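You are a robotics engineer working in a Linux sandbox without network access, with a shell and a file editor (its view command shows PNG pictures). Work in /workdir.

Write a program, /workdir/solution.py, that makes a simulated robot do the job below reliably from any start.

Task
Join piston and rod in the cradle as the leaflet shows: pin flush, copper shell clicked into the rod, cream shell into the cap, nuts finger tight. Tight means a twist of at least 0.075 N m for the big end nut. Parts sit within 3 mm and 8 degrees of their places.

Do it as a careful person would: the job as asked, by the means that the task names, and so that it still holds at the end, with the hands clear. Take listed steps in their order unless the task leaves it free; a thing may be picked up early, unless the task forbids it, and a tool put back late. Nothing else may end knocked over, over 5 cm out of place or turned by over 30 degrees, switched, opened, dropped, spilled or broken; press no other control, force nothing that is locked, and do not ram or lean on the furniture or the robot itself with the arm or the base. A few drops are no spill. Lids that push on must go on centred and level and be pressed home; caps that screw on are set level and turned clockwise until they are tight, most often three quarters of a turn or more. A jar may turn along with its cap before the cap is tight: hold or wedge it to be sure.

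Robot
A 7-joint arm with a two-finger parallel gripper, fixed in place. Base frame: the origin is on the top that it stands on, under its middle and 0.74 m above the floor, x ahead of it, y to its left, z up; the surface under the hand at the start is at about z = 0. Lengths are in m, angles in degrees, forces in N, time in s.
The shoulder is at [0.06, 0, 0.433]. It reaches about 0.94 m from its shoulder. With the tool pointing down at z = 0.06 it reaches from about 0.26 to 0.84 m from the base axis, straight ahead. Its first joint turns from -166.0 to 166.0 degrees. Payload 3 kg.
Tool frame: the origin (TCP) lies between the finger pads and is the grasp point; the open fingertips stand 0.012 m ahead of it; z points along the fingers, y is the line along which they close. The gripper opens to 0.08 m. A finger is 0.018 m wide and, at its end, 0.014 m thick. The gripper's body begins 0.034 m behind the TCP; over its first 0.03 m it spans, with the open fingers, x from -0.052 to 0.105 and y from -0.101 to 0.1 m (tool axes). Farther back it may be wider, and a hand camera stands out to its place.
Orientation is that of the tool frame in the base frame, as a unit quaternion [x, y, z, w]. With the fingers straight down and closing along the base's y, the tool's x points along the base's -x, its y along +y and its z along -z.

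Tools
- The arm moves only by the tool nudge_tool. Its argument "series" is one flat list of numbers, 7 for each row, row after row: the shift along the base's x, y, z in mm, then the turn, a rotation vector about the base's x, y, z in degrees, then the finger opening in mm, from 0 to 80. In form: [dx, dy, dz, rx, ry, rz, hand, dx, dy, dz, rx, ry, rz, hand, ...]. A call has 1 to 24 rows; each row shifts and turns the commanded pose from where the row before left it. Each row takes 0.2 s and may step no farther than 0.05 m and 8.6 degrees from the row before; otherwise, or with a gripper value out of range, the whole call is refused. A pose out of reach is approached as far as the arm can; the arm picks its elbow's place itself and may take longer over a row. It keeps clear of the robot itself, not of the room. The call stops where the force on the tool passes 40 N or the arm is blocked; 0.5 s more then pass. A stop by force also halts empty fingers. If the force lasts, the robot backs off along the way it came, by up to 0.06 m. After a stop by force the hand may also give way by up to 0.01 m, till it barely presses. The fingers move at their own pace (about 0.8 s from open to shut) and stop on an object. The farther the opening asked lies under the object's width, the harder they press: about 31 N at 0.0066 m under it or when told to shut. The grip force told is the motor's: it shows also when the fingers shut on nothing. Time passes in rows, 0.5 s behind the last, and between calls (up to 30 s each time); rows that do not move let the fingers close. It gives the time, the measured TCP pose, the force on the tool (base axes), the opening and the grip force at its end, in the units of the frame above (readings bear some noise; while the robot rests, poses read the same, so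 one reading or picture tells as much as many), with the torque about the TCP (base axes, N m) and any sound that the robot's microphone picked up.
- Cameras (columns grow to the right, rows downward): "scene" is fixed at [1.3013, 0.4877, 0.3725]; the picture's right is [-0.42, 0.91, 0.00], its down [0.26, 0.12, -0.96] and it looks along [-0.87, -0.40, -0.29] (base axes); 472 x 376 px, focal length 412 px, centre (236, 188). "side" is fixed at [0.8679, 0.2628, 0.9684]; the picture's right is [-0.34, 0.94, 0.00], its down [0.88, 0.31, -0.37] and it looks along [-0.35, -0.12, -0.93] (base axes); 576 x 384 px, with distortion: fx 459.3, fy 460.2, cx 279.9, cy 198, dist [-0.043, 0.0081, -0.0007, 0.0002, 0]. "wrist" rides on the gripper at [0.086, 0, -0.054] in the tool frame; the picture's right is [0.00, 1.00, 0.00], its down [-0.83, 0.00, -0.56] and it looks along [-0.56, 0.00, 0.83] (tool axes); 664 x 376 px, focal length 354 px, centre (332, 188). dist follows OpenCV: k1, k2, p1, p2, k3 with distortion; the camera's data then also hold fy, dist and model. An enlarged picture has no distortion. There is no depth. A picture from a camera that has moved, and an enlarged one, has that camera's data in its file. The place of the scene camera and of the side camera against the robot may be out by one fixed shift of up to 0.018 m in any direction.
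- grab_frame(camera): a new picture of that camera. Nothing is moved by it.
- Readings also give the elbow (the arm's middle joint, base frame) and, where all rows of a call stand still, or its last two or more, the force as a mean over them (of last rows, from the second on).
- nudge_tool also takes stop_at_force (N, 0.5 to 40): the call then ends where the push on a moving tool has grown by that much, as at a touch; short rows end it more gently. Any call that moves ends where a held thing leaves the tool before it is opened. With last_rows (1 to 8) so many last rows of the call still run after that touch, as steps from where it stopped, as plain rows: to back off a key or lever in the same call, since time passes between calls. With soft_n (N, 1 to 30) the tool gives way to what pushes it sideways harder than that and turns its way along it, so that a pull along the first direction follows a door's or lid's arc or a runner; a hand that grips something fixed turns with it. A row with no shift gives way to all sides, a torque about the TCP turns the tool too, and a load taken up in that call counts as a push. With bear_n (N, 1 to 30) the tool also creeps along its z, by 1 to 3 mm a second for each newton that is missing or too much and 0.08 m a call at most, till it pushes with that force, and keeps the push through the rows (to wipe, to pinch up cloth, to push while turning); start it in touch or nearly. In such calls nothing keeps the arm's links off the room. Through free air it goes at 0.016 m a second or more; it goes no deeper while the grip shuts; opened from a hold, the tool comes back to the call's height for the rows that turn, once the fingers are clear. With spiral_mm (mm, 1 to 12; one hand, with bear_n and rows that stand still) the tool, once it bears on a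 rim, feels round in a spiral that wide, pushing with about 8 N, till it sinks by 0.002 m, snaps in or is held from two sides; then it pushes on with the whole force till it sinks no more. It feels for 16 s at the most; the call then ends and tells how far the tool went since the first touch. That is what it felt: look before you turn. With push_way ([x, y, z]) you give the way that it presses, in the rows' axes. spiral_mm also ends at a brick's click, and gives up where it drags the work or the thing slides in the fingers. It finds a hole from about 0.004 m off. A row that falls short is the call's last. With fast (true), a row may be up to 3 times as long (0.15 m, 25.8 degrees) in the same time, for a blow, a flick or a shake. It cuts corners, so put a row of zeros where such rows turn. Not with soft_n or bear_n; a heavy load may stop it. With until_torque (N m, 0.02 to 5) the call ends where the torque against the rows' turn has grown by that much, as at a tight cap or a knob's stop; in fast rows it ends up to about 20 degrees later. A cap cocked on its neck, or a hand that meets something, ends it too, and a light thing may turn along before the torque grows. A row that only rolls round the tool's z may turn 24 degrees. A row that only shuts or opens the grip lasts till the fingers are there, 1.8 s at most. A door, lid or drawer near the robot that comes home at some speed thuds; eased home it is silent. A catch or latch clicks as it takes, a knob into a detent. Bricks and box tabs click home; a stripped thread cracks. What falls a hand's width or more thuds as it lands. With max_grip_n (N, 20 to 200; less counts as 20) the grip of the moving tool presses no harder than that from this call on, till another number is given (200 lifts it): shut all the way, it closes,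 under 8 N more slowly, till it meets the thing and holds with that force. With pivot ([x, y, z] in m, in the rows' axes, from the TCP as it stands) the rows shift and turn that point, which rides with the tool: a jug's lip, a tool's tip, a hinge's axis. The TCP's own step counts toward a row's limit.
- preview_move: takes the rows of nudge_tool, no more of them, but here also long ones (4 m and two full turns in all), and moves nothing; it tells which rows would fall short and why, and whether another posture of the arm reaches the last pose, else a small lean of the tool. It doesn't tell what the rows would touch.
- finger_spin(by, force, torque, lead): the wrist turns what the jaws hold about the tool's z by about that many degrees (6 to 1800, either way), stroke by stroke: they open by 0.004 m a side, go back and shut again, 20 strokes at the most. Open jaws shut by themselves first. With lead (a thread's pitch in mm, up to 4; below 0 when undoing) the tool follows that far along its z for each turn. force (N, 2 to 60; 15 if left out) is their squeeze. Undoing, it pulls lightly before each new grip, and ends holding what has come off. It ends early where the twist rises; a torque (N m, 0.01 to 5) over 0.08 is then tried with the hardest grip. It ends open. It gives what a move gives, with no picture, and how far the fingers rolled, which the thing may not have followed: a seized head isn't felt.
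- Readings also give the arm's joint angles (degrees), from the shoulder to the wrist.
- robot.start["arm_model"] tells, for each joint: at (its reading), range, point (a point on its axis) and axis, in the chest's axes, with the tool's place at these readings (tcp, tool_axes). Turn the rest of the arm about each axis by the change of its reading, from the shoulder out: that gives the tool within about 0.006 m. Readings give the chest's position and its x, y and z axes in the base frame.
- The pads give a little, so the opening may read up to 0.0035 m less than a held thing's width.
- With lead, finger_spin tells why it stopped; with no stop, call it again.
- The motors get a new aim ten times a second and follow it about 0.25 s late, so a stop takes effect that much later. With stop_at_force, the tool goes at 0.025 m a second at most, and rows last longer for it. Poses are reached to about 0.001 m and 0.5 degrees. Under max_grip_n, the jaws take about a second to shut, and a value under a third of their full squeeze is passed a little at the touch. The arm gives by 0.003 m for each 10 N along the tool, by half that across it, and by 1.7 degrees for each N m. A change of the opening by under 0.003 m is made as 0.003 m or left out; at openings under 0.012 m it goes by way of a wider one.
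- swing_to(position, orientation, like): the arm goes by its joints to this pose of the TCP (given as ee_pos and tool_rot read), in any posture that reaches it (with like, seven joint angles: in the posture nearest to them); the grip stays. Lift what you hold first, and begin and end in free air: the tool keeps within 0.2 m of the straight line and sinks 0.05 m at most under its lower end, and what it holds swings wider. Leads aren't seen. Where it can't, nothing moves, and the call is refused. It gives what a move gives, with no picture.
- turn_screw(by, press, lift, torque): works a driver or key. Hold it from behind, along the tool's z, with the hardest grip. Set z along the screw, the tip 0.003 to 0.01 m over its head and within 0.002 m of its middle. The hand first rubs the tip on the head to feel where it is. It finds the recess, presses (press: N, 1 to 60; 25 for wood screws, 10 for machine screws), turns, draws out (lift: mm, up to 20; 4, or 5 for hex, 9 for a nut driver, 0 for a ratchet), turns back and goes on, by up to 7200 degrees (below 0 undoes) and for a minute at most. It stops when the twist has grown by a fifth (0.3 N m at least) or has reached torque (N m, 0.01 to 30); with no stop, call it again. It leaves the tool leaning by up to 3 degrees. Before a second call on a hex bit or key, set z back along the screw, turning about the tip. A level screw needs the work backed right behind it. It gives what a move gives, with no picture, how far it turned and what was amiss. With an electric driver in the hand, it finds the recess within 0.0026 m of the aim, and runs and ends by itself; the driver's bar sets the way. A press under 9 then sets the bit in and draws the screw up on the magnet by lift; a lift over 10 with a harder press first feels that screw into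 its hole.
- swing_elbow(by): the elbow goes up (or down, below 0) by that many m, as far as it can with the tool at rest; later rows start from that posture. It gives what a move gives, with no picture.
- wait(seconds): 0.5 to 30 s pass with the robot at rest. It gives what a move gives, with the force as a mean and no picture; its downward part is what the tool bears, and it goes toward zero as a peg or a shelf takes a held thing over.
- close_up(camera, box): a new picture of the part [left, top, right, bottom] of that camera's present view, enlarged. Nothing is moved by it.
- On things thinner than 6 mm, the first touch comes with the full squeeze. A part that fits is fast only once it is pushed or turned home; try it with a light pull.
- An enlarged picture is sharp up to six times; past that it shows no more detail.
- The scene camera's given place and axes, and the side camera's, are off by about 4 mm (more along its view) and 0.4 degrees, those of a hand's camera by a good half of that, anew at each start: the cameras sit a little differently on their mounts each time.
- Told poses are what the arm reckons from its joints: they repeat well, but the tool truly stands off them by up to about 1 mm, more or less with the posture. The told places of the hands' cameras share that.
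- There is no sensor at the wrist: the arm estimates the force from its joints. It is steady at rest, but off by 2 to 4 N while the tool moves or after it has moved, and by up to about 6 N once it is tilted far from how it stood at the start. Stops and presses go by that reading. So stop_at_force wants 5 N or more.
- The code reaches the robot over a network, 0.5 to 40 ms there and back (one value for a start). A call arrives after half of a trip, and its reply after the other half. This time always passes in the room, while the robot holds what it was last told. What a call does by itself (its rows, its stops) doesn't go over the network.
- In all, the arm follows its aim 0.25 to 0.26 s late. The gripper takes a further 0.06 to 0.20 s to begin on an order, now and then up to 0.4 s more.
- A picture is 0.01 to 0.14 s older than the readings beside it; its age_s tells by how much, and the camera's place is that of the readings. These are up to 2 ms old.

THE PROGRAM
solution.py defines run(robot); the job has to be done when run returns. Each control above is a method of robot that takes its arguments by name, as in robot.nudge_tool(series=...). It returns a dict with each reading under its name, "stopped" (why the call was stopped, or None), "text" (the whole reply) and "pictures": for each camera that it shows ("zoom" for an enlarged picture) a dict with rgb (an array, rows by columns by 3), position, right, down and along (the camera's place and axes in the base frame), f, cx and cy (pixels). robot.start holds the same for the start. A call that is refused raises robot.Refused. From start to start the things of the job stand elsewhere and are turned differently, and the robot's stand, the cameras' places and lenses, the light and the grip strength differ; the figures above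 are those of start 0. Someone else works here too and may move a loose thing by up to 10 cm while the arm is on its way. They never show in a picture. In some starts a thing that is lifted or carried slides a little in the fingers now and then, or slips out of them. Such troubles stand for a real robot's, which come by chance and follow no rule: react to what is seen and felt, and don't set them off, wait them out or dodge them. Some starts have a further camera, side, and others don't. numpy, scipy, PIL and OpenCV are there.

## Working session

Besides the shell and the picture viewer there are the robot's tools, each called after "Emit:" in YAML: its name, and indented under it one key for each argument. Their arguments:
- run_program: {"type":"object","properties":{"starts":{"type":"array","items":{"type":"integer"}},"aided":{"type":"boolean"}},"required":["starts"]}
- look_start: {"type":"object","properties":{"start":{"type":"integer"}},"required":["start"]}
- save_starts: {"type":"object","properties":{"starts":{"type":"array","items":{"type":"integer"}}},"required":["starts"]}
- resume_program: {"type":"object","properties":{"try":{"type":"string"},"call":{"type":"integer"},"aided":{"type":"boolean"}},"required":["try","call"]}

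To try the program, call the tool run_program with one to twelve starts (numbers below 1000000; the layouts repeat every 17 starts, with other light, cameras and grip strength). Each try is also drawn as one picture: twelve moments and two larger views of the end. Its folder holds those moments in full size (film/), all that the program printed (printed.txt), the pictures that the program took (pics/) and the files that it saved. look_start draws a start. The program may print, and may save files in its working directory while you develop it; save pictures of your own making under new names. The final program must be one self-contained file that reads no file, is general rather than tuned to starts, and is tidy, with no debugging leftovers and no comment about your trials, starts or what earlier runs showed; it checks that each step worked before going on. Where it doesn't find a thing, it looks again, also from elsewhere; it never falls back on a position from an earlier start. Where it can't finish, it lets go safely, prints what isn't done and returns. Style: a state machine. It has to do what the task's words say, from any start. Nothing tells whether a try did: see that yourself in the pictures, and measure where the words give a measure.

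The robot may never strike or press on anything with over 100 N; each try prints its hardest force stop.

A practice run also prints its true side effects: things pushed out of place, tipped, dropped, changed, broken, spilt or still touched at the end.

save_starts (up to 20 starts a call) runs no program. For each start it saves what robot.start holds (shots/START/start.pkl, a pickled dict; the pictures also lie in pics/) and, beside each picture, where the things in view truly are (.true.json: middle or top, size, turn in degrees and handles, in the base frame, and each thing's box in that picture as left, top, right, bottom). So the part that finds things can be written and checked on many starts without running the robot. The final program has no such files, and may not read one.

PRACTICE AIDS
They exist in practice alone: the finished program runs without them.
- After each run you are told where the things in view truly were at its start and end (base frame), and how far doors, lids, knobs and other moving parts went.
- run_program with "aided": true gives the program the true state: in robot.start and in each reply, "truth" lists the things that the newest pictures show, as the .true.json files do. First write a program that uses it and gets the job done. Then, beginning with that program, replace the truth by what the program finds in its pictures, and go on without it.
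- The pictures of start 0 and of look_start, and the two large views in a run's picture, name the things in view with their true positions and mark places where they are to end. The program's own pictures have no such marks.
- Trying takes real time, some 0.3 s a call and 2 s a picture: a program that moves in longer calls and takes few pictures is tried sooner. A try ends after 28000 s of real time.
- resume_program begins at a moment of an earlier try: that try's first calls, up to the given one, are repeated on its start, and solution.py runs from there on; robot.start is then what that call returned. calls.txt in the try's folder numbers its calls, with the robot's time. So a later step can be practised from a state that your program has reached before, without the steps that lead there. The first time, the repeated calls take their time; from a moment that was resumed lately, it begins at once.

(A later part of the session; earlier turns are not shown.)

```bash
cd /workdir && cat src/d_arm.py
```

```text
# --------------------------------------------------------------------------------------- arm

class Setback(Exception):
    """A step did not work out and has to be looked at again."""


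class Unreachable(Setback):
    """The arm has no clear way to a pose."""


class Lost(Setback):
    """A part is not where it was thought to be."""

    def __init__(self, part, how):
        super().__init__(f'the {part.name} {how}')
        self.part = part


class Kinematics:
    """The arm's geometry, for choosing postures before it moves."""
    READY = np.radians([0, 10, 0, 125, 0, 55, -45])
    SWEEP = np.array([1, 1, 1, 1, 0.7, 0.7, 0.3])       # how much room each joint's turn takes

    def __init__(self, start):
        model, chest = start['arm_model'], np.array(start['chest position'])
        self.rest, self.limits = np.radians(model['at']), np.radians(model['range'])
        self.points, self.axes = np.array(model['point']) + chest, unit(np.array(model['axis']))
        self.tool = pose(np.array(model['tcp']) + chest,
                         Rotation.from_matrix(np.transpose(model['tool_axes'])).as_matrix())
        self.limits = self.limits + np.radians([3, -3])
        self.limits[1, 0] = np.radians(-60)
        self.limits[2] = np.radians([-75, 75])
        self.limits[3, 0] = np.radians(30)
        elbow, wrist = self.points[3], self.points[5]
        along = unit(wrist - elbow)
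        across = unit(self.axes[5] - along * (along @ self.axes[5]))
        forearm = pose(wrist, np.c_[np.cross(across, along), across, along])
        self.forearm = Boxes([[-55, 55, -60, 125, -200, 50], [-65, 65, -65, 65, -400, -200]]).at(forearm)

    def chain(self, q):
        """The motion of each link away from the rest posture, for an array of postures."""
        links, T = [], np.eye(4)
        for angles, axis, point in zip((q - self.rest).T, self.axes, self.points):
            K = np.cross(np.eye(3), axis)
            joint = np.tile(np.eye(4), (len(q), 1, 1))
            joint[:, :3, :3] += np.sin(angles)[:, None, None] * K + (1 - np.cos(angles))[:, None, None] * K @ K
            joint[:, :3, 3] = point - joint[:, :3, :3] @ point
            T = T @ joint
            links.append(T)
        return np.stack(links, 1)

    def tools(self, q):
        return self.chain(np.asarray(q))[:, -1] @ self.tool

    def strain(self, q):
        """How awkward postures are: near a limit, with the elbow aside or the wrist straight."""
        room = np.degrees(np.minimum(q - self.limits[:, 0], self.limits[:, 1] - q))
        return (2 * np.exp(-room / [10, 10, 10, 5, 10, 10, 12]).sum(1) + 0.5 * q[:, 2] ** 2 + 0.05 * q[:, 4] ** 2
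                + np.exp(-(q[:, 5] + np.radians(10)).clip(0) / 0.3))

    def solve(self, targets, q, ease=0.15):
        """Postures that reach the targets, starting from q, and which of them do."""
        targets, q = np.reshape(targets, (-1, 4, 4)), np.array(q, float).reshape(-1, 7)
        for round_ in range(45):
            links = self.chain(q)
            tool = links[:, -1] @ self.tool
            spin = Rotation.from_matrix(targets[:, :3, :3] @ tool[:, :3, :3].transpose(0, 2, 1)).as_rotvec()
            error = np.c_[targets[:, :3, 3] - tool[:, :3, 3], 0.3 * spin]
            axes = (links[..., :3, :3] @ self.axes[..., None])[..., 0]
            points = (links[..., :3, :3] @ self.points[..., None])[..., 0] + links[..., :3, 3]
            J = np.concatenate([np.cross(axes, tool[:, None, :3, 3] - points), 0.3 * axes], 2)
            relief = np.zeros_like(q)
            if round_ < 35:
                base = self.strain(q)
                relief = ease * np.transpose([(base - self.strain(q + 1e-3 * e)) / 1e-3 for e in np.eye(7)])
                relief = relief.clip(-0.2, 0.2)
            rest = error - (relief[:, None] @ J)[:, 0]
            step = relief + (J @ np.linalg.solve(J.transpose(0, 2, 1) @ J + 3e-4 * np.eye(6), rest[..., None]))[..., 0]
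            q = np.clip(q + step / np.maximum(np.abs(step).max(1, keepdims=True) / 0.4, 1), *self.limits.T)
        return q, np.linalg.norm(error, axis=1) < 1 * MM

    def postures(self, targets, obstacles):
        """The least awkward clear posture for each target, and its strain (infinite if there is none)."""
        targets = np.reshape(targets, (-1, 4, 4))
        wrists = np.radians([(0, -150), (0, 30), (90, -120), (-90, -120), (90, 0), (-90, 60)])
        seeds = np.tile(self.READY, (len(targets), len(wrists), 1))
        seeds[..., 0] = np.arctan2(targets[:, 1, 3], targets[:, 0, 3] - self.points[0, 0])[:, None]
        seeds[..., [4, 6]] = wrists
        q, reached = self.solve(np.repeat(targets, len(wrists), 0), seeds)
        reached[reached] = self.clear(q[reached], obstacles, 10)
        strain = np.where(reached, self.strain(q), np.inf).reshape(len(targets), -1)
        best = np.arange(len(targets)), strain.argmin(1)
        return q.reshape(seeds.shape)[best], strain[best]

    def ways_out(self, q):
        """A posture, and others that draw its tool back, lift it or take it farther from the shoulder."""
        tool = self.tools([q])[0]
        outward = unit((tool[:3, 3] - self.points[0]) * [1, 1, 0])
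        targets = [moved(tool @ shift(z=-back), (up * EZ + out * outward) * MM)
                   for back, up, out in product((0, 50), (0, 50, 100, 160, 230, 320), (0, 80, 160, -80))][1:]
        postures, reached = self.solve(targets, [q] * len(targets), ease=0.03)
        raised = [q - np.radians([0, shoulder, 0, elbow, 0, 0, 0])
                  for shoulder, elbow in product((10, 25, 45), (0, 15, 35))]
        return np.vstack([q, postures[reached], np.clip(raised, *self.limits.T)])

    def clear(self, q, obstacles, margin=0):
        """Whether the forearm keeps off the obstacles and the hand off the forearm."""
        if not len(q):
            return np.zeros(0, bool)
        links = self.chain(q)
        hand = np.linalg.inv(links[:, 4]) @ links[:, 6] @ self.tool
        return (self.forearm.gap(links[:, 4], obstacles) > margin) & (HAND.gap(hand, self.forearm) > margin)


class Arm:
    """The robot's moves and pictures, in poses."""

    def __init__(self, robot):
        self.robot = robot
        self.kinematics = Kinematics(robot.start)
        self.lens = robot.start['pictures']['wrist']
        self.correction = np.eye(4)
        self.grip = 80.0
        self.sounds = ''
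        self.read(robot.start)
        self.aim = self.pose

    def read(self, reply):
        self.reply = reply
        self.pose = pose(reply['ee_pos'], Rotation.from_quat(reply['tool_rot']).as_matrix())
        self.q = np.radians(reply['joint angles'])
        self.opening = reply['opening'] / MM
        self.force = np.array(reply['force'])
        self.sounds += ''.join(line for line in reply['text'].splitlines() if line.startswith('heard'))
        return reply

    def call(self, name, **arguments):
        try:
            return self.read(getattr(self.robot, name)(**arguments))
        except self.robot.Refused as refusal:
            raise Unreachable(f'{name} was refused: {refusal}')

    def go(self, *targets, step=20, slack=6, **options):
        """Move straight through the targets, by step mm a row; returns whether nothing stopped the arm."""
        rows, corners = [], [self.aim, *targets]
        for last, target in zip(corners, targets):
            way = (target[:3, 3] - last[:3, 3]) / MM
            spin = Rotation.from_matrix(target[:3, :3] @ last[:3, :3].T).as_rotvec(degrees=True)
            count = int(max(np.linalg.norm(way) / step, np.linalg.norm(spin) / 6)) + 1
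            rows += [[*way / count, *spin / count, self.grip]] * count
        for first in range(0, len(rows), 24):
            self.call('nudge_tool', series=np.ravel(rows[first:first + 24]).tolist(), **options)
            if self.reply['stopped']:
                break
        arrived = not self.reply['stopped'] and apart(self.pose, targets[-1])[0] < slack
        self.aim = targets[-1] if arrived else self.pose
        if len(targets) == 1 and 'line' in (self.reply['stopped'] or ''):
            along = unit(way + 1e-9)
            self.aim = moved(corners[0], along * (along @ (self.pose - corners[0])[:3, 3]))
        return arrived

    def glide(self, *targets, **options):
        """Move straight through what should be free air."""
        arrived = self.go(*targets, **options)
        if not self.reply['stopped'] and apart(self.pose, targets[-1])[0] > 0.9:
            self.aim = self.pose
            arrived = self.go(targets[-1], **options)
        if not arrived:
            raise Setback(f'the arm was held up: {self.reply["stopped"]}')

    def press(self, target, force):
        """Touch what lies on the way to a target and push it straight on, until it snaps or bears the force."""
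        along, unloaded = unit((target - self.aim)[:3, 3]), self.force
        self.sounds = ''
        self.go(target, step=2, stop_at_force=5)
        for _ in range(16):
            load = self.force - unloaded
            print('press', (self.pose - target)[:3, 3] / MM, load, self.sounds)
            if self.sounds or -load @ along > force:
                break
            aside = load - along * (load @ along)
            if not self.go(moved(self.aim, (2 * along + 0.15 * aside) * MM), slack=30):
                break

    def set_grip(self, opening, **options):
        self.grip = float(np.clip(opening, 0, 80))
        self.call('nudge_tool', series=[0, 0, 0, 0, 0, 0, self.grip], **options)

    def swing(self, target, q):
        self.call('swing_to', position=target[:3, 3].tolist(), like=np.degrees(q).tolist(),
                  orientation=Rotation.from_matrix(target[:3, :3]).as_quat().tolist())
        arrived = not self.reply['stopped'] and apart(self.pose, target)[0] < 6
        self.aim = target if arrived else self.pose
        if not arrived:
            raise Setback(f'the arm was held up: {self.reply["stopped"]}')

    def route(self, goal, obstacles, load):
        """The postures along a short clear way to a goal posture: out into the open, across and in again."""
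        arm = self.kinematics
        body = HAND + WRIST + fingers(self.opening) + load
        ends = arm.tools([self.q, goal])
        end_gaps = body.gaps(ends, obstacles)
        slopes = np.where(end_gaps < -5, 0.6, 0.1)
        exits, entries = arm.ways_out(self.q), arm.ways_out(goal)
        stops = np.vstack([exits, entries])

        @cache
        def clear(first, second, margin):
            way = np.linspace(stops[first], stops[second], int(np.abs(stops[first] - stops[second]).max() / 0.04) + 2)
            tools = arm.tools(way)
            travelled = np.linalg.norm(tools[:, None, :3, 3] - ends[:, :3, 3], axis=2) / MM
            needed = np.minimum(end_gaps - 1 + slopes * travelled[..., None], margin).min(1)
            return (body.gaps(tools, obstacles) > needed).all() and arm.clear(way[travelled.min(1) > 15], obstacles).all()

        lengths = np.linalg.norm((stops[:, None] - stops) * arm.SWEEP, axis=2)
        ways = [(0, out, back, len(exits)) for out in range(len(exits)) for back in range(len(exits), len(stops))]
        ways.sort(key=lambda way: lengths[way[:-1], way[1:]].sum())
        for margin, patience in (25, 40), (10, 40), (4, 300):
            begun = (way for way in ways if clear(*way[:2], margin) and clear(*way[2:], margin))
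            for way in islice(begun, patience):
                if clear(*way[1:3], margin):
                    return [q for a, b in zip(stops[list(way)], stops[list(way[1:])])
                            for q in np.linspace(a, b, int(np.ceil(np.abs((b - a) * arm.SWEEP).max() / 0.8)) + 1)[1:]][:-1]
        raise Unreachable('there is no clear way for the arm')

    def travel(self, target, goal, obstacles, load=Boxes()):
        """Take the tool, and the load that it holds, to a pose and posture without touching anything."""
        for q in self.route(goal, obstacles, load):
            self.swing(self.kinematics.tools([q])[0], q)
        self.swing(target, goal)

    def travel_to_best(self, targets, costs, obstacles):
        """Go to the cheapest of some poses that the arm can reach."""
        targets, costs = np.array(targets), np.array(costs, float)
        costs[(HAND + WRIST + fingers(self.opening)).gap(targets, obstacles) < 12] = np.inf
        short = np.argsort(costs)[:min(np.isfinite(costs).sum(), 200)]
        if len(short):
            q, strain = self.kinematics.postures(targets[short], obstacles)
            total = costs[short] + strain + 0.25 * np.abs((q - self.q) * [1, 1, 1, 1, 1, 1, 0.5]).sum(1)
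            for k in np.argsort(total)[:min(np.isfinite(total).sum(), 5)]:
                with suppress(Unreachable):
                    return self.travel(targets[short[k]], q[k], obstacles)
        raise Unreachable('the arm cannot get to a place to look from')

    @property
    def mount(self):
        return MOUNT @ self.correction

    def drift(self, view):
        """How far the tool's told place lies from where a fitted view puts it."""
        return (self.pose - view.pose @ inverse(self.mount))[:3, 3]

    def enlarged(self, box):
        return self.robot.close_up(camera='wrist', box=[int(edge) for edge in box])['pictures']['zoom']

    def view(self, picture):
        view = View(picture, self.correction)
        view.tool = self.pose
        view.hand = fingers(self.opening).grown(0.4).at(inverse(self.mount))
        return view

    def picture(self, middle=None, radius=0.0):
        """A view of the hand camera, enlarged on a sphere if one is given."""
        lens, size = self.lens, np.array(self.lens['rgb'].shape[1::-1])
        if middle is not None:
            local = apply(inverse(self.pose @ self.mount), middle)
            half = size / 2 * max(2 * lens['f'] * radius / max(local[2], 0.02) / size[1], 1 / 6)
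            if half[0] < 0.45 * size[0]:
                centre = [lens['cx'], lens['cy']] + lens['f'] * local[:2] / max(local[2], 0.02)
                centre = np.clip(centre, half, size - half)
                return self.view(self.enlarged(np.round(np.r_[centre - half, centre + half])))
        return self.view(self.robot.grab_frame(camera='wrist')['pictures']['wrist'])

    def mosaic(self):
        """The camera's whole view, put together from its four enlarged quarters."""
        height, width = np.array(self.lens['rgb'].shape[:2]) // 2
        tiles = [[self.enlarged([x, y, x + width, y + height]) for x in (0, width)] for y in (0, height)]
        halves = [stitch(*[np.swapaxes(tile['rgb'], 0, 1) for tile in row]).swapaxes(0, 1) for row in tiles]
        return self.view({**tiles[0][0], 'rgb': stitch(*halves)})

    def camera_at(self, target, distance, heading, dip):
        """The tool's pose that points the camera at a target, along a heading and downward by dip degrees."""
        camera = pose(target) @ turn(z=heading) @ turn(y=90 + dip) @ turn(z=90) @ shift(z=-distance)
        return camera @ inverse(self.mount)
```

```bash
cd /workdir && cat src/e_bench.py src/g_hand.py
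```

```text
# ------------------------------------------------------------------------------------- bench

@dataclass(eq=False)
class Grasp:
    tool: np.ndarray        # the tool's pose in the part's frame
    width: float            # mm between the pads
    cost: float
    skew: float = 0.0       # degrees by which the pads stand off square until they shut

    @property
    def taking(self):
        return self.tool @ turn(x=self.skew)

    @property
    def opening(self):
        return min(self.width + 10, 80)


def fan(centre, width, depths, cost=0.0, angles=range(0, 360, 4)):
    """Grasps that close along the y of a frame in a part, from all round and with the camera on either side.

    The tool stays back from the frame's origin by one of the depths; the first ones are the best.
    """
    return [Grasp(centre @ turn(y=180 + a) @ shift(z=-back) @ turn(z=roll), width, cost + 0.4 * rank)
            for a in angles for rank, back in enumerate(depths) for roll in (0, 180)]


ALONG_BORE = turn(z=90)
UPRIGHT, UPSIDE_DOWN, ON_FACE, ON_FLANK = np.eye(4), turn(y=180), turn(y=90), turn(x=90)
HALF_TURNS = [np.eye(4), turn(z=180)]


@dataclass(eq=False)
class Part:
    name: str
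    shape: Shape
    rests: list             # the ways that it can lie, beginning with the one that it is fitted from
    twins: list             # turns that leave it looking the same
    grasps: list            # grasps by which it can be fitted
    other_grasps: list      # grasps that only serve to lay it down differently
    pose: np.ndarray = None
    engaged: bool = False   # whether it is in its place and only has to be driven home
    fitted: bool = False

    @property
    def middle(self):
        return apply(self.pose, self.shape.middle)


def shell(name):
    by_faces = [grasp for a in range(-75, 76, 15) for grasp in
                fan(turn(x=a) @ shift(z=-21.5) @ ALONG_BORE, 19.6, [5, 9, 12], 0.5, range(-60, 61, 10))]
    return Part(name, SHELL, [UPRIGHT, ON_FACE, UPSIDE_DOWN], HALF_TURNS,
                fan(shift(z=-21.5) @ ALONG_BORE, 19.6, [13.2], angles=[0]),
                by_faces + fan(shift(z=-2), 43, [0, 4, 7, 12, 16], angles=range(0, 360, 6)))


def nut(name):
    flats = [turn(z=a) for a in range(0, 180, 60)]
    return Part(name, NUT, [UPRIGHT, ON_FLANK], [turn(y=a) @ turn(z=b) for a in (0, 180) for b in range(0, 360, 60)],
                [grasp for T in flats for grasp in fan(T, 13, [13.5], angles=[0, 180])],
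                [grasp for T in flats for grasp in fan(T, 13, [7, 9.5, 12]) + fan(T @ ALONG_BORE, 15, [7, 9.5, 12], 0.5)]
                + fan(ON_FLANK, NUT_HEIGHT, [7, 9.5, 12], 0.5, range(0, 360, 10)))


class Bench:
    """What is known about the cradle and the parts."""

    def __init__(self):
        self.fixture = Part('cradle', CRADLE, [], [], [], [])
        self.piston = Part('piston', PISTON, [UPRIGHT, ON_FLANK, UPSIDE_DOWN], HALF_TURNS,
                           fan(shift(z=PIN_HEIGHT) @ ALONG_BORE, 54, [3, 6]), fan(shift(z=32), 62, [0, 5], 0.5))
        self.rod = Part('rod', ROD, [ON_FACE, turn(x=103)], HALF_TURNS,
                        fan(shift(z=60), 25.8, [5]), fan(shift(z=65) @ ALONG_BORE, 13, [0, 5], 0.5))
        self.pin = Part('pin', PIN, [UPRIGHT, ON_FACE], [turn(z=a) @ turn(x=b) for a in (0, 180) for b in (0, -10, 10)],
                        [grasp for end in (-24, 24) for grasp in fan(shift(x=end), 16, [6, 7.5], angles=range(-44, 45, 4))],
                        fan(shift(), 16, [6, 12, 20]))
        self.copper, self.cream = shell('copper shell'), shell('cream shell')
        self.cap = Part('cap', CAP, [UPSIDE_DOWN, ON_FACE, UPRIGHT], HALF_TURNS,
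                        fan(shift(z=9.8), 74.8, [5, 7]), fan(shift(z=22) @ ALONG_BORE, 20, [3, 7], 0.5))
        self.nuts = [nut('first nut'), nut('second nut')]
        self.parts = [self.piston, self.rod, self.cap, self.pin, self.copper, self.cream, *self.nuts]   # large first

    @property
    def cradle(self):
        return self.fixture.pose

    def known(self, *without):
        return [part for part in self.parts if part.pose is not None and part not in without]

    def missing(self):
        return [part for part in self.parts if part.pose is None and not part.fitted]

    @contextmanager
    def supposing(self, places):
        """The bench as it would be with some parts in other places."""
        before = {part: part.pose for part in places}
        for part, place in places.items():
            part.pose = place
        try:
            yield
        finally:
            for part, place in before.items():
                part.pose = place

    def supports(self):
        return (TABLE + BOARD).at(self.cradle)

    def things(self, *without):
        """The boxes of all that is known to stand on the table and the board."""
        furniture = STAND + (RAILS + FIXTURE + BOLTS + LEAFLET).at(self.cradle)
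        return sum((part.shape.boxes.at(part.pose) for part in self.known(*without)), furniture)

    def obstacles(self, *without):
        """All that the arm has to keep off, with the room that missing parts might take."""
        return self.supports() + self.things(*without) + (CLUTTER if self.missing() else CHOCKS).at(self.cradle)

    def scenery(self, *without):
        """The shapes that may hide a part from the camera."""
        return [(part.shape, part.pose) for part in [self.fixture, *self.known()] if part not in without]

    def ground(self, points):
        """The height of the table, the board or the cradle's plate under some points."""
        x, y, _ = np.moveaxis(apply(inverse(self.cradle), points) / MM, -1, 0)
        height = np.select([(abs(x) < 80) & (abs(y) < 80), (abs(x) < 310) & (abs(y + 20) < 150)], [PLATE_TOP, BOARD_TOP])
        return self.cradle[2, 3] + height * MM

    def rested(self, shape, T):
        """One or more poses, raised or lowered until the shape touches what is under it."""
        corners = shape.hull @ np.swapaxes(T[..., :3, :3], -1, -2) + T[..., None, :3, 3]
        T = T.copy()
        T[..., 2, 3] += (self.ground(corners) - corners[..., 2]).max(-1)
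        return T

    def lying(self, part, spot, anyhow=False):
        """The poses in which a part may lie at a spot: in one of its rests or, if asked for, tilted as well."""
        ups = None if anyhow else [rest[2, :3] for rest in part.rests]
        return self.rested(part.shape, pose(spot) @ attitudes(part.shape, ups))

    def free_spots(self, part, count=6):
        """Roomy places on the board within easy reach, each with its cost."""
        spots = np.array([self.cradle @ shift(x, y, BOARD_TOP) for x in range(-260, 261, 20) for y in range(-130, 71, 20)])
        things, size = self.things(part), part.shape.radius / MM
        low, high = (Boxes([[-1, 1, -1, 1, z, z + 50]]).gap(spots, things) for z in (1, 100))
        reach = np.hypot(spots[:, 0, 3] - 0.06, spots[:, 1, 3])
        costs = (4 * np.exp((size - low) / 20) + 6 * np.exp(-high / 80) + ((reach - 0.48) / 0.15) ** 2
                 + 2 * np.linalg.norm(spots[:, :3, 3] - part.middle, axis=1) + np.where(low > size + 3, 0, np.inf))
        chosen = []
        while len(chosen) < count and np.isfinite(costs.min()):
            chosen.append((costs.min(), spots[costs.argmin(), :3, 3]))
            costs[np.linalg.norm(spots[:, :3, 3] - chosen[-1][1], axis=1) < 0.07] = np.inf
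        return chosen

    def settled(self, part):
        """The part's pose without what a picture cannot tell: a round part's roll and a flat one's slight tilt."""
        T, up = part.pose, part.pose[2, :3]
        if part.shape is PIN:
            return T @ turn(x=np.degrees(np.arctan2(-up[1], up[2])))
        if part.shape is SHELL and abs(up[0]) < 0.1:
            rests = [unit(up * [0, 1, 1])]
        else:
            rests = [(rest @ twin)[2, :3] for rest in part.rests for twin in part.twins]
        nearest = min(rests, key=lambda rest: angle(rest, up))
        if angle(nearest, up) > 3:
            return T
        about = pose(part.shape.middle)
        return T @ about @ aligning(nearest, up) @ inverse(about)


# ---------------------------------------------------------------------------------- handling

@dataclass
class Plan:
    cost: float
    grasp: Grasp
    pick_posture: np.ndarray
    path: list                  # poses of the part, from free air to where it is let go
    place_posture: np.ndarray
    tools: list                 # the tool's poses where it takes the part and where it lets go
    outcome: np.ndarray = None  # where a part that is only laid down will come to rest


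def cheapest(picks):
    return min((cost for cost, _ in picks.values()), default=np.inf)


class Hand:
    """Picks parts up, carries them and lets them go."""
    STANDOFF = shift(z=-42)

    def __init__(self, arm, bench, sight):
        self.arm, self.bench, self.sight = arm, bench, sight
        self.part = None
        self.plan = None
        self.hold = None        # the held part's pose in the tool's frame
        self.origin = None      # where the held part was taken from
        self.regrets = []       # poses of the tool in plans that failed

    def room(self, tools, opening, touched, without=()):
        """The room (mm) that the hand has at each pose; the fingers may meet the touched parts."""
        bench, tools = self.bench, np.reshape(tools, (-1, 4, 4))
        room = (HAND + WRIST).gap(tools, bench.obstacles(*without)) - 2
        free = room > 0
        tips = fingers(opening)
        room[free] = np.minimum(room[free], 2 * tips.gap(tools[free], bench.things(*touched, *without) + CHOCKS.at(bench.cradle)) - 2)
        room[free] = np.where(tips.gap(tools[free], bench.supports()) > 0, room[free], 0)
        return room

    def costs(self, paths, openings, touched, without=()):
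        """What it costs to take the tool along each path, and the posture at each path's beginning."""
        if not len(paths):
            return np.zeros(0), np.zeros((0, 7))
        paths, openings = np.array(paths), np.array(openings)
        room, costs, postures = np.full(len(paths), 30.0), np.full(len(paths), np.inf), np.zeros((len(paths), 7))
        for stage, opening in product(range(paths.shape[1])[::-1], set(openings)):
            live = (room > 0) & (openings == opening)
            room[live] = np.minimum(room[live], self.room(paths[live, stage], opening, touched, without))
        live = room > 0
        if live.any():
            arm, obstacles = self.arm.kinematics, self.bench.obstacles(*without)
            q, strain = arm.postures(paths[live, -1], obstacles)
            for stage in range(paths.shape[1] - 1)[::-1]:
                q, reached = arm.solve(paths[live, stage], q, ease=0.02)
                strain = np.where(reached, np.maximum(strain, arm.strain(q)), np.inf)
            costs[live], postures[live] = strain + 3 * np.exp(-room[live] / 4), q
        for T in self.regrets:
            unlike = (paths[:, -1, :3] - T[:3]) / [0.4, 0.4, 0.4, 0.02]
            costs += 3 * np.exp(-(unlike ** 2).sum((1, 2)))
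        return costs, postures

    def picks(self, part, grasps, hosts=()):
        """The grasps by which a part can be taken from where it lies, each with its cost and posture."""
        stages = np.array([self.STANDOFF, shift(z=-20), shift()])
        paths = [part.pose @ grasp.taking @ stages for grasp in grasps]
        costs, postures = self.costs(paths, [grasp.opening for grasp in grasps], [part, *hosts])
        return {grasp: (cost + grasp.cost, q) for grasp, cost, q in zip(grasps, costs, postures) if np.isfinite(cost)}

    def any_picks(self, part, hosts=()):
        """All picks of a part; where it is hard to get at, those with the pads askew as well."""
        grasps = part.grasps + part.other_grasps
        picks = self.picks(part, grasps, hosts)
        if cheapest(picks) > 3.5:
            skewed = [replace(grasp, skew=skew, cost=grasp.cost + 1) for grasp in grasps for skew in (-10, 10)]
            picks.update(self.picks(part, skewed, hosts))
        return picks

    def plans(self, part, picks, options, hosts=(), batch=150):
        """Those of the options (grasp, path of the part, cost) that the arm can carry out, the cheap ones first."""
        options = sorted(((cost + picks[grasp][0], grasp, path) for grasp, path, cost in options if grasp in picks),
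                         key=lambda option: option[0])
        for first in range(0, len(options), batch):
            some = options[first:first + batch]
            costs, postures = self.costs([np.array(path) @ grasp.tool for _, grasp, path in some],
                                         [grasp.opening for _, grasp, _ in some], hosts, [part])
            plans = [Plan(cost + more + 0.05 * np.abs(picks[grasp][1] - q).sum(), grasp, picks[grasp][1], path, q,
                          [part.pose @ grasp.taking, path[-1] @ grasp.tool])
                     for (cost, grasp, path), more, q in zip(some, costs, postures) if np.isfinite(more)]
            yield from sorted(plans, key=lambda plan: plan.cost)

    def pick(self, part, plan):
        """Take a part by the plan's grasp, after a last look that it is still there, and lift it."""
        arm, grasp = self.arm, plan.grasp
        arm.travel(part.pose @ grasp.taking @ self.STANDOFF, plan.pick_posture, self.bench.obstacles())
        arm.set_grip(grasp.opening)
        view = arm.picture(part.middle, part.shape.radius + 0.01)
        seen = self.sight.track(part, [view], [part.pose], 3, spread(0.7, 0.7), reach=1, sway=0)
        if seen.agreement < 0.45:
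            raise Lost(part, 'has been moved')
        self.origin = moved(part.pose, apply(seen.pose, part.shape.middle) - part.middle + arm.drift(view))
        tool = self.origin @ grasp.taking
        arm.glide(tool @ shift(z=-28))
        if not arm.go(tool, step=2.5, stop_at_force=7) and apart(arm.pose, tool)[0] > 3.5:
            arm.glide(tool @ self.STANDOFF)
            raise Setback(f'the fingers met something on their way to the {part.name}')
        arm.set_grip(0)
        if not -5 < arm.opening - grasp.width < 2.5:
            arm.set_grip(grasp.opening)
            self.withdraw()
            raise Setback(f'the fingers did not get the {part.name}')
        self.part, self.plan, self.hold = part, plan, inverse(arm.pose) @ tool @ inverse(grasp.tool)
        self.hold[1, 3] = inverse(grasp.tool)[1, 3]
        self.feel()
        self.move(moved(part.pose, EZ * 0.012), moved(part.pose, EZ * 0.03 - tool[:3, 2] * 0.012))

    def feel(self):
        """Make sure that the fingers still hold the part, and keep track of where it is."""
        part = self.part
        if self.arm.opening < self.plan.grasp.width - 5:
            self.part = None
            raise Lost(part, 'has slipped out of the fingers')
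        part.pose = self.arm.pose @ self.hold

    def move(self, *path, **options):
        """Take the held part straight through free air."""
        try:
            self.arm.glide(*[T @ inverse(self.hold) for T in path], **options)
        finally:
            self.feel()

    def push(self, *path, force=6):
        """Take the held part along a path on which it may meet something; returns the mm left to its end."""
        self.arm.go(*[T @ inverse(self.hold) for T in path], step=2.5, stop_at_force=force)
        self.feel()
        return apart(self.part.pose, path[-1])[0]

    def carry(self, place, posture):
        """Take the held part to a place in free air."""
        part = self.part
        try:
            self.arm.travel(place @ inverse(self.hold), posture, self.bench.obstacles(part), part.shape.boxes.at(self.hold))
        finally:
            self.feel()

    def aim(self, hosts=(), ahead=0.0):
        """Measure how the part sits in the fingers, in one picture with the things that it is to meet."""
        arm, part = self.arm, self.part
        self.feel()
        view = arm.picture(part.middle, part.shape.radius + 0.008 + ahead)
        grip, ray = inverse(self.hold), unit(part.middle - view.eye) * MM
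        strays = [moved(arm.pose @ turn(y=a) @ self.hold, ray * k) for a in range(-21, 22, 3) for k in range(-6, 7, 3)]
        seen = self.sight.track(part, [view], strays, 10, spread([1.5, 0.4, 1.5], [0.5, 3, 0.5]), hosts=hosts, about=grip)
        if seen.agreement < 0.4:
            raise Setback(f'the {part.name} has shifted in the fingers')
        self.hold = inverse(arm.pose) @ seen.pose
        self.feel()

    def set_down(self, place):
        """Lower the held part onto the bench and let it go."""
        self.push(moved(place, -EZ * 0.3 * MM), force=5)
        self.release(10)
        self.withdraw()

    def put_back(self):
        self.carry(moved(self.origin, EZ * 0.03), self.plan.pick_posture)
        self.set_down(self.origin)

    def release(self, gap=8):
        self.arm.set_grip(self.plan.grasp.width + gap)
        self.part = None

    def withdraw(self, distance=40):
        self.arm.glide(self.arm.aim @ shift(z=-distance))

    def reach(self, paths, costs, opening, touched):
        """Bring the empty fingers to the beginning of the cheapest of some paths of the tool; returns that path."""
        more, postures = self.costs(paths, [opening] * len(paths), touched)
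        best = np.argmin(more + costs + 0.1 * np.abs(postures - self.arm.q).sum(1))
        if not np.isfinite(more[best]):
            raise Setback(f'the fingers cannot get at the {touched[0].name}')
        self.arm.travel(paths[best][0], postures[best], self.bench.obstacles())
        self.arm.set_grip(opening)
        return paths[best]
```

```bash
cd /workdir && cat src/h_steps.py
```

```text
# ------------------------------------------------------------------------------------- steps

def tilt_of(tool):
    """How far the fingers lean from straight down; below zero where the camera is then under the hand."""
    return np.copysign(angle(tool[:3, 2], -EZ), tool[2, 0])


class Step:
    """One step of the leaflet: where a part belongs, how it gets there and how that is checked."""
    approach = ()               # the part's poses on its way in, relative to its seat
    TRIES = [(0, 0), (0, 0), (0.8, 0), (-0.8, 0), (0, 0.8), (0, -0.8)]     # mm beside the aim

    def __init__(self, job, part, hosts=()):
        self.arm, self.bench, self.sight, self.hand = job.arm, job.bench, job.sight, job.hand
        self.part, self.hosts = part, hosts

    def seats(self):
        """The poses in which the part is fitted."""
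        raise NotImplementedError

    def suits(self, tool):
        """What it costs to hold the part with this pose of the tool in the seat's frame; None if it won't do."""
        return 0

    def plan(self):
        options = [(grasp, [seat @ stage @ twin for stage in self.approach], cost)
                   for twin, grasp in product(self.part.twins, self.part.grasps)
                   if (cost := self.suits(twin @ grasp.tool)) is not None for seat in self.seats()]
        picks = self.hand.picks(self.part, list(dict.fromkeys(grasp for grasp, _, _ in options)), self.near_hosts())
        return next(self.hand.plans(self.part, picks, options, self.hosts), None)

    def near_hosts(self):
        """The hosts, if the part already lies on them."""
        return self.hosts if any(apart(self.part.pose, seat)[0] < 35 for seat in self.seats()) else ()

    def prepare(self):
        """Measure what this step needs; returns the step that can be done now, with its plan."""
        self.sight.measure(self.part)
        plan = self.plan()
        return (self, plan) if plan else LayDown(self, self.part).prepare()

    def enter(self, hover, goal, slack, ahead=0.012):
        """Take the held part from where it hovers into a fit, aiming anew until it goes in; returns the mm left."""
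        hand, way = self.hand, unit((goal - hover)[:3, 3])
        for aside in self.TRIES:
            hand.move(hover)
            hand.aim(self.hosts, ahead)
            if hand.room(goal @ inverse(hand.hold), hand.plan.grasp.opening, self.hosts, [self.part])[0] <= -3:
                raise Setback(f'the {self.part.name} sits too crooked in the fingers')
            offset = aligning(EZ, way)[:3, :2] @ aside * MM
            hand.move(moved(hover, offset + way * 1.5 * MM))
            left = hand.push(moved(goal, offset))
            print('enter', self.part.name, aside, round(left, 2))
            if left < slack:
                return left
        hand.move(hover)
        raise Setback(f'the {self.part.name} does not go in')

    def inspect(self, ways, doubt, strays):
        """Measure the part in its seat from two of the ways; returns its shift (mm) and turn (degrees) from there."""
        part, seat, views = self.part, self.seats()[0], []
        part.pose = seat
        ways = np.array(list(product(*ways))) + [0, self.sight.heading(self.bench.cradle), 0]
        for _ in range(2):
            views.append(self.sight.look(part.middle, part.shape.radius + 0.012, ways, ways[:, 0] / 60, views))
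        seen = self.sight.track(part, views, seat @ np.array(strays), 4, doubt, hosts=self.hosts)
        if seen.agreement < 0.45:
            raise Lost(part, 'is not in its place')
        part.pose = seen.pose
        error = inverse(seat) @ part.pose
        print('inspect', part.name, error[:3, 3] / MM, Rotation.from_matrix(error[:3, :3]).as_rotvec(degrees=True))
        return error[:3, 3] / MM, Rotation.from_matrix(error[:3, :3]).as_rotvec(degrees=True)

    def require(self, condition, fault):
        if not condition:
            raise Setback(f'the {self.part.name} {fault}')

    def finish(self):
        self.part.fitted = True

    def join(self, host):
        """Count the part as a piece of its host from now on."""
        host.shape = host.shape.joined(self.part.shape, inverse(host.pose) @ self.seats()[0])
        self.part.pose, self.part.fitted = None, True


class SeatPiston(Step):
    approach = shift(y=-35, z=30), shift(z=13), shift()

    def seats(self):
        return [self.bench.cradle @ PISTON_SEAT]

    def suits(self, tool):
        return abs(tilt_of(tool) + 24) / 20 if tool[1, 2] > 0.1 and tilt_of(tool) > -50 else None

    def fit(self, plan):
        _, hover, seat = plan.path
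        floor = seat @ shift(z=-0.7)
        if self.enter(hover, floor, 7) > 2.5:
            self.hand.push(floor, force=9)
        self.hand.release()
        self.hand.withdraw()

    def check(self):
        off, turned = self.inspect([(160, 210), range(-20, 201, 20), (45, 60)], spread(1.5, [2, 2, 4]),
                                   [shift(z=z) @ T for z in (0, 4) for T in wobbles(PISTON)])
        self.require(np.linalg.norm(off) < 2.2 and np.linalg.norm(turned) < 4, 'does not sit squarely in the cup')


class StandRod(Step):
    approach = (turn(x=ROD_LEAN) @ shift(y=-12, z=50) @ turn(x=3), turn(x=ROD_LEAN) @ shift(z=29) @ turn(x=3),
                turn(x=ROD_LEAN + 3), shift())

    def seats(self):
        return [pose(apply(self.bench.piston.pose, EZ * PIN_HEIGHT * MM), (self.bench.cradle @ ROD_SEAT)[:3, :3])]

    def suits(self, tool):
        return abs(abs(tilt_of(tool)) - 72) / 15 + 2 * (tilt_of(tool) < 0) if 55 < abs(tilt_of(tool)) < 95 else None

    def fit(self, plan):
        _, hover, upright, seat = plan.path
        self.enter(hover, upright, 2.5)
        axis = self.seats()[0][:3, 0]
        left = self.hand.push(*[pose(seat[:3, 3]) @ turn(*axis * a) @ pose(R=seat[:3, :3]) for a in (8, 6, 4, 2, 0.7)], force=8)
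        print('lean', left, apart(self.part.pose, seat))
        if apart(self.part.pose, seat)[1] > 4:
            self.hand.move(upright, hover)
            raise Setback('the rod does not go into the fork')
        self.hand.release()
        self.hand.withdraw()

    def check(self):
        off, turned = self.inspect([(210, 260), [*range(-40, 61, 20), *range(120, 221, 20)], (20, 35)], spread(1.5, 2),
                                   [turn(x, y, z) for x, y, z in product(range(-6, 7, 2), repeat=3)])
        self.require(np.linalg.norm(off) < 2.8 and np.linalg.norm(turned) < 5, 'does not stand as it should')


class InsertPin(Step):
    approach = shift(x=-75, z=15), shift(x=-58), shift(x=-27)

    def seats(self):
        return [self.bench.piston.pose @ shift(z=PIN_HEIGHT) @ twin for twin in HALF_TURNS]

    def suits(self, tool):
        if tool[0, 3] < 0 < tool[0, 2] and -34 < tilt_of(tool) < -14:
            return abs(tilt_of(tool) + 20) / 10 + 4 * abs(tool[2, 1])

    def fit(self, plan):
        _, hover, inside = plan.path
        self.enter(hover, inside, 3, 0)
        self.hand.release()
        self.part.engaged = True
        self.hand.withdraw()
        self.push_home()

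    def push_home(self):
        """Push with shut fingertips until they meet the piston's boss, which leaves the pin flush with it."""
        arm, paths, costs = self.arm, [], []
        seat = max(self.seats(), key=lambda seat: seat[:3, 0] @ (seat - self.part.pose)[:3, 3])
        along, proud = seat[:3, 0], apart(seat, self.part.pose)[0]
        for tilt, roll in product(range(36, 81, 4), (0, 180)):
            tool = turn(y=180 - tilt) @ turn(z=roll)
            tips = apply(tool, fingertips(0).corners)
            nose = tips[tips[:, 0].argmax()] * [1, 0, 1]
            paths.append([seat @ shift(x=-PIN_LENGTH / 2 - back) @ pose(-nose) @ tool for back in (50, 0)])
            costs.append(abs(tilt - 64) / 20)
        start, home = self.hand.reach(paths, costs, 0, [self.part, *self.hosts])
        arm.glide(moved(home, -along * (proud + 5) * MM))
        arm.go(moved(home, along * 1 * MM), step=2.5, stop_at_force=6)
        print('pin left', (home - arm.pose)[:3, 3] @ along / MM)
        arm.glide(start)
        arm.set_grip(60)

    def check(self):
        for pushes_left in (2, 1, 0):
            off, _ = self.inspect([(140, 190), (30, 45, 135, 150), (20, 35)], spread([3, 0.1, 0.1], 0.1),
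                                  [shift(x=x) for x in range(-36, 37)])
            if abs(off[0]) < 1.8:
                return
            self.require(pushes_left, 'is not flush')
            self.push_home()


class ClickShell(Step):
    approach = shift(z=45), shift(z=26), shift(z=2.5)

    def __init__(self, job, part, host, seat):
        super().__init__(job, part, [host])
        self.host, self.seat = host, seat
        self.snapped = False

    def seats(self):
        seat = self.host.pose @ self.seat
        return [seat] if self.host.fitted or angle(seat[:3, 2], EZ) < 3 else []

    def prepare(self):
        if not self.host.fitted:
            self.sight.measure(self.host)
        if self.seats():
            self.sight.measure(self.part)
            if plan := self.plan():
                return self, plan
        host_to_blame = not self.host.fitted and (not self.seats() or self.hand.picks(self.part, self.part.grasps))
        return LayDown(self, self.host if host_to_blame else self.part).prepare()

    def fit(self, plan):
        _, hover, above = plan.path
        self.arm.sounds = ''
        self.enter(hover, above, 2.5)
        self.hand.release(4)
        self.press(above @ shift(z=-2.5) @ plan.grasp.tool)

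    def press(self, tool):
        """Press the shell home with the shut fingertips."""
        arm = self.arm
        arm.glide(tool @ shift(z=-14))
        arm.set_grip(0)
        if not arm.sounds:
            arm.press(tool @ shift(z=4), 36)
        self.snapped = bool(arm.sounds)
        arm.glide(tool @ shift(z=-45))
        arm.set_grip(60)

    def check(self):
        for presses_left in (2, 1, 0):
            off, turned = self.inspect([(140, 190), range(0, 360, 20), (40, 55)], spread(1.5, [5, 1, 1]),
                                       [shift(z=z) @ turn(x=a) for z in range(5) for a in range(-24, 25, 3)])
            self.require(abs(off[0]) < 2.5 and np.abs(turned).max() < 7, 'lies askew')
            if off[2] < (0.9 if self.snapped else 0.5):
                return
            self.require(presses_left, 'does not click in')
            tools = [self.seats()[0] @ grasp.tool for grasp in self.part.grasps]
            self.arm.sounds = ''
            self.press(self.hand.reach([[T @ shift(z=-45), T] for T in tools], 0, 0, [self.part, self.host])[-1])

    def finish(self):
        self.join(self.host)


class FitCap(Step):
    approach = shift(z=62), shift(z=STUD_TOP - ROD_LENGTH + 4), shift()

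    def seats(self):
        return [self.bench.rod.pose @ shift(z=ROD_LENGTH)]

    def suits(self, tool):
        tilt = tilt_of(tool)
        return abs(tilt - 64) / 15 + 3 * (tilt < 0) if 0 < tilt < 85 or -50 < tilt < -30 else None

    def fit(self, plan):
        _, hover, seat = plan.path
        self.enter(hover, seat @ shift(z=-0.5), 4)
        self.hand.release()
        self.hand.withdraw()

    def check(self):
        off, turned = self.inspect([(150, 200), [*range(-40, 41, 20), *range(140, 221, 20)], (20, 35)], spread(1.5, 2),
                                   [shift(z=z) @ turn(x=a) for z in range(0, 25, 2) for a in range(-9, 10, 3)])
        self.require(np.linalg.norm(off) < 2 and np.linalg.norm(turned) < 4, 'does not sit down on the rod')

    def finish(self):
        self.join(self.bench.rod)


class RunNut(Step):
    approach = shift(z=35), shift(z=14), shift()
    START = 8.0                 # mm over its seat at which the nut meets the stud
    HIGH = 16.0                 # mm over the seat at which the tool can turn all round above the cap's back
    LOW = 14.0                  # mm over the seat at which it can turn by 30 degrees to either side of the bore
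    TIGHT = 0.15                # N m

    def __init__(self, job, part, side):
        super().__init__(job, part, [job.bench.rod])
        self.side = side

    def seats(self):
        return [self.bench.rod.pose @ shift(y=self.side * STUD_Y, z=ROD_LENGTH + CAP_HEIGHT + NUT_HEIGHT / 2)]

    def suits(self, tool):
        return 3 * abs(tool[1, 1]) if tool[2, 2] < -0.99 else None

    def fit(self, plan):
        self.enter(plan.path[1], moved(plan.path[2], self.seats()[0][:3, 2] * (self.START - 2) * MM), 3.5, 0.015)
        self.hand.part, self.part.engaged = None, True
        self.spin(1080)
        self.hand.withdraw(20)

    def spin(self, by):
        """Turn the nut by so many degrees; returns whether it came tight."""
        reply = self.arm.call('finger_spin', by=float(by), lead=PITCH, torque=self.TIGHT)
        self.arm.aim, self.arm.grip = self.arm.pose, self.arm.opening
        print('spin', by, (inverse(self.seats()[0]) @ self.arm.pose)[:3, 3] / MM, self.roll(self.arm.pose), np.degrees(self.arm.q[6]))
        return 'torque' in (reply['stopped'] or '')

    def roll(self, T):
        """The angle, about the stud, from the rod's bore to the y of a frame."""
        x, y = (inverse(self.seats()[0]) @ T)[:2, 1]
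        return np.degrees(np.arctan2(y, x))

    def tool(self, level, roll):
        return self.seats()[0] @ shift(z=level) @ turn(z=roll - 90) @ turn(y=180)

    def locate(self):
        """Measure the nut from where the hand is; returns its height over its seat and the arm's drift."""
        part, seat = self.part, self.seats()[0]
        view = self.arm.picture(seat[:3, 3], 0.025)
        strays = [seat @ shift(z=z) @ turn(z=a) for z in range(10) for a in range(0, 60, 10)]
        seen = self.sight.track(part, [view], strays, 1, spread([0.4, 0.4, 2], [2, 2, 10]), hosts=self.hosts)
        if seen.agreement < 0.45:
            raise Lost(part, 'is not on its stud')
        part.pose = seen.pose
        print('nut at', (inverse(seat) @ part.pose)[:3, 3] / MM, self.roll(part.pose), seen.agreement)
        return (inverse(seat) @ part.pose)[2, 3] / MM, self.arm.drift(view)

    def straddle(self, level, drift):
        """Put the open fingers beside the flats that lie most nearly across the bore; returns their roll."""
        arm, flats = self.arm, (self.roll(self.part.pose) + 22) % 60 - 22
        now, least = self.roll(arm.pose), np.degrees(arm.q[6]) - 30         # leaves the wrist room for a stroke
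        rolls = np.linspace(now, now + least + (flats - now - least) % 180, 4)
        path = [self.tool(max(level, self.HIGH) + 2, roll) for roll in rolls] + [self.tool(level, rolls[-1])]
        arm.glide(*[moved(T, drift) for T in path])
        return flats

    def check(self):
        """Run the nut down with wide strokes above the cap's back, then tighten it with short ones beside that."""
        paths = [[self.tool(level, roll) for level in (45, 25)] for roll in (0, 180)]
        self.hand.reach(paths, 0, 21, [self.part, *self.hosts])
        tight = False
        for _ in range(16):
            height, drift = self.locate()
            if height > 0.6 and not tight:
                drop = min(height + 0.3, 3 * PITCH)
                self.straddle(max(self.HIGH + drop, self.LOW + height), drift)
                tight = self.spin(360 * drop / PITCH)
            else:
                tight = self.spin(self.straddle(self.LOW + max(height, 0), drift) + 30)
                if tight and height < 1.2:
                    return self.hand.withdraw()
        self.hand.withdraw()
        raise Setback(f'the {self.part.name} does not come tight')

    def finish(self):
        self.join(self.bench.rod)


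class LayDown(Step):
    """Lays a part down in another place or attitude, from which a step can be done."""

    def __init__(self, step, part):
        super().__init__(step, part)
        self.step = step

    def prepare(self):
        plan = self.plan()
        self.require(plan, 'cannot be got at')
        return self, plan

    def holds(self, picks, rest):
        """The best ways (cost, grasp, attitude, rest) to hold the part over level ground in or near a rest."""
        part, ways = self.part, []
        about = pose(part.shape.middle)
        for up in np.unique(np.round([(rest @ twin)[2, :3] for twin in part.twins], 4) + 0, axis=0):
            lying = aligning(up, EZ)
            for grasp, lean in product(picks, (0, 5, -5, 10, -10, 15, -15, 20, -20)):
                attitude = lying @ about @ turn(*grasp.tool[:3, 1] * lean) @ inverse(about)
                tool = moved(attitude, -EZ * apply(attitude, part.shape.corners)[:, 2].min()) @ grasp.tool
                if tool[2, 2] < -0.4:
                    room = (HAND + WRIST).gap(tool, LEVEL)[0] - 2
                    if room > 1 and fingers(grasp.opening).gap(tool, LEVEL)[0] > -1:
                        ways.append((picks[grasp][0] + abs(lean) / 5 + 3 * np.exp(-room / 4), grasp, attitude, lying, lean))
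        return sorted(ways, key=lambda way: way[0])[:6]

    def prospect(self, place):
        """What the step would cost with the part in some place."""
        with self.bench.supposing({self.part: place}):
            plan = self.step.plan()
        return plan.cost if plan else np.inf

    def plan(self):
        part, bench = self.part, self.bench
        picks = self.hand.any_picks(part, self.step.near_hosts())
        spots, detours = bench.free_spots(part), []
        for rest in part.rests:
            options, places = [], {}
            for (_, grasp, attitude, lying, lean), (cost, spot), yaw in product(self.holds(picks, rest), spots, range(0, 360, 30)):
                frame = pose(spot) @ turn(z=yaw) @ pose(-apply(lying, part.shape.middle))
                low = bench.rested(part.shape, frame @ attitude)
                path = [moved(low, EZ * 0.04), low]
                places[id(path)] = bench.rested(part.shape, frame @ lying)
                options.append((grasp, path, cost + abs(lean) / 5))
            tried, good = set(), []
            for plan in self.hand.plans(part, picks, options):
                plan.outcome = places[id(plan.path)]
                key = plan.outcome.round(3).tobytes()
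                if key not in tried:
                    tried.add(key)
                    if len(tried) == 1:
                        detours.append((angle(plan.outcome[2, :3], part.pose[2, :3]) < 10, len(detours), plan))
                    if np.isfinite(prospect := self.prospect(plan.outcome)):
                        good.append((plan.cost + prospect, len(good), plan))
                    if len(good) == 5 or len(tried) == 40:
                        break
            if good:
                return min(good)[-1]
        return min(detours)[-1] if detours else None

    def fit(self, plan):
        low = plan.path[-1]
        self.hand.move(moved(low, EZ * 8 * MM))
        self.hand.set_down(low)
        self.part.pose = plan.outcome

    def check(self):
        self.sight.measure(self.part)

    def finish(self):
        """Laying a part down completes no step."""


class Clear(LayDown):
    """Moves a part in good time from a place where the standing rod would shut it off."""

    def assembly(self):
        bench = self.bench
        return {bench.piston: bench.cradle @ PISTON_SEAT, bench.rod: bench.cradle @ ROD_SEAT}

    def needed(self):
        with self.bench.supposing(self.assembly()):
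            later = cheapest(self.hand.any_picks(self.part))
        return later > 3 and later > cheapest(self.hand.any_picks(self.part)) + 1

    def prepare(self):
        self.sight.measure(self.part)
        return super().prepare()

    def prospect(self, place):
        with self.bench.supposing({**self.assembly(), self.part: place}):
            return cheapest(self.hand.picks(self.part, self.part.grasps))
```

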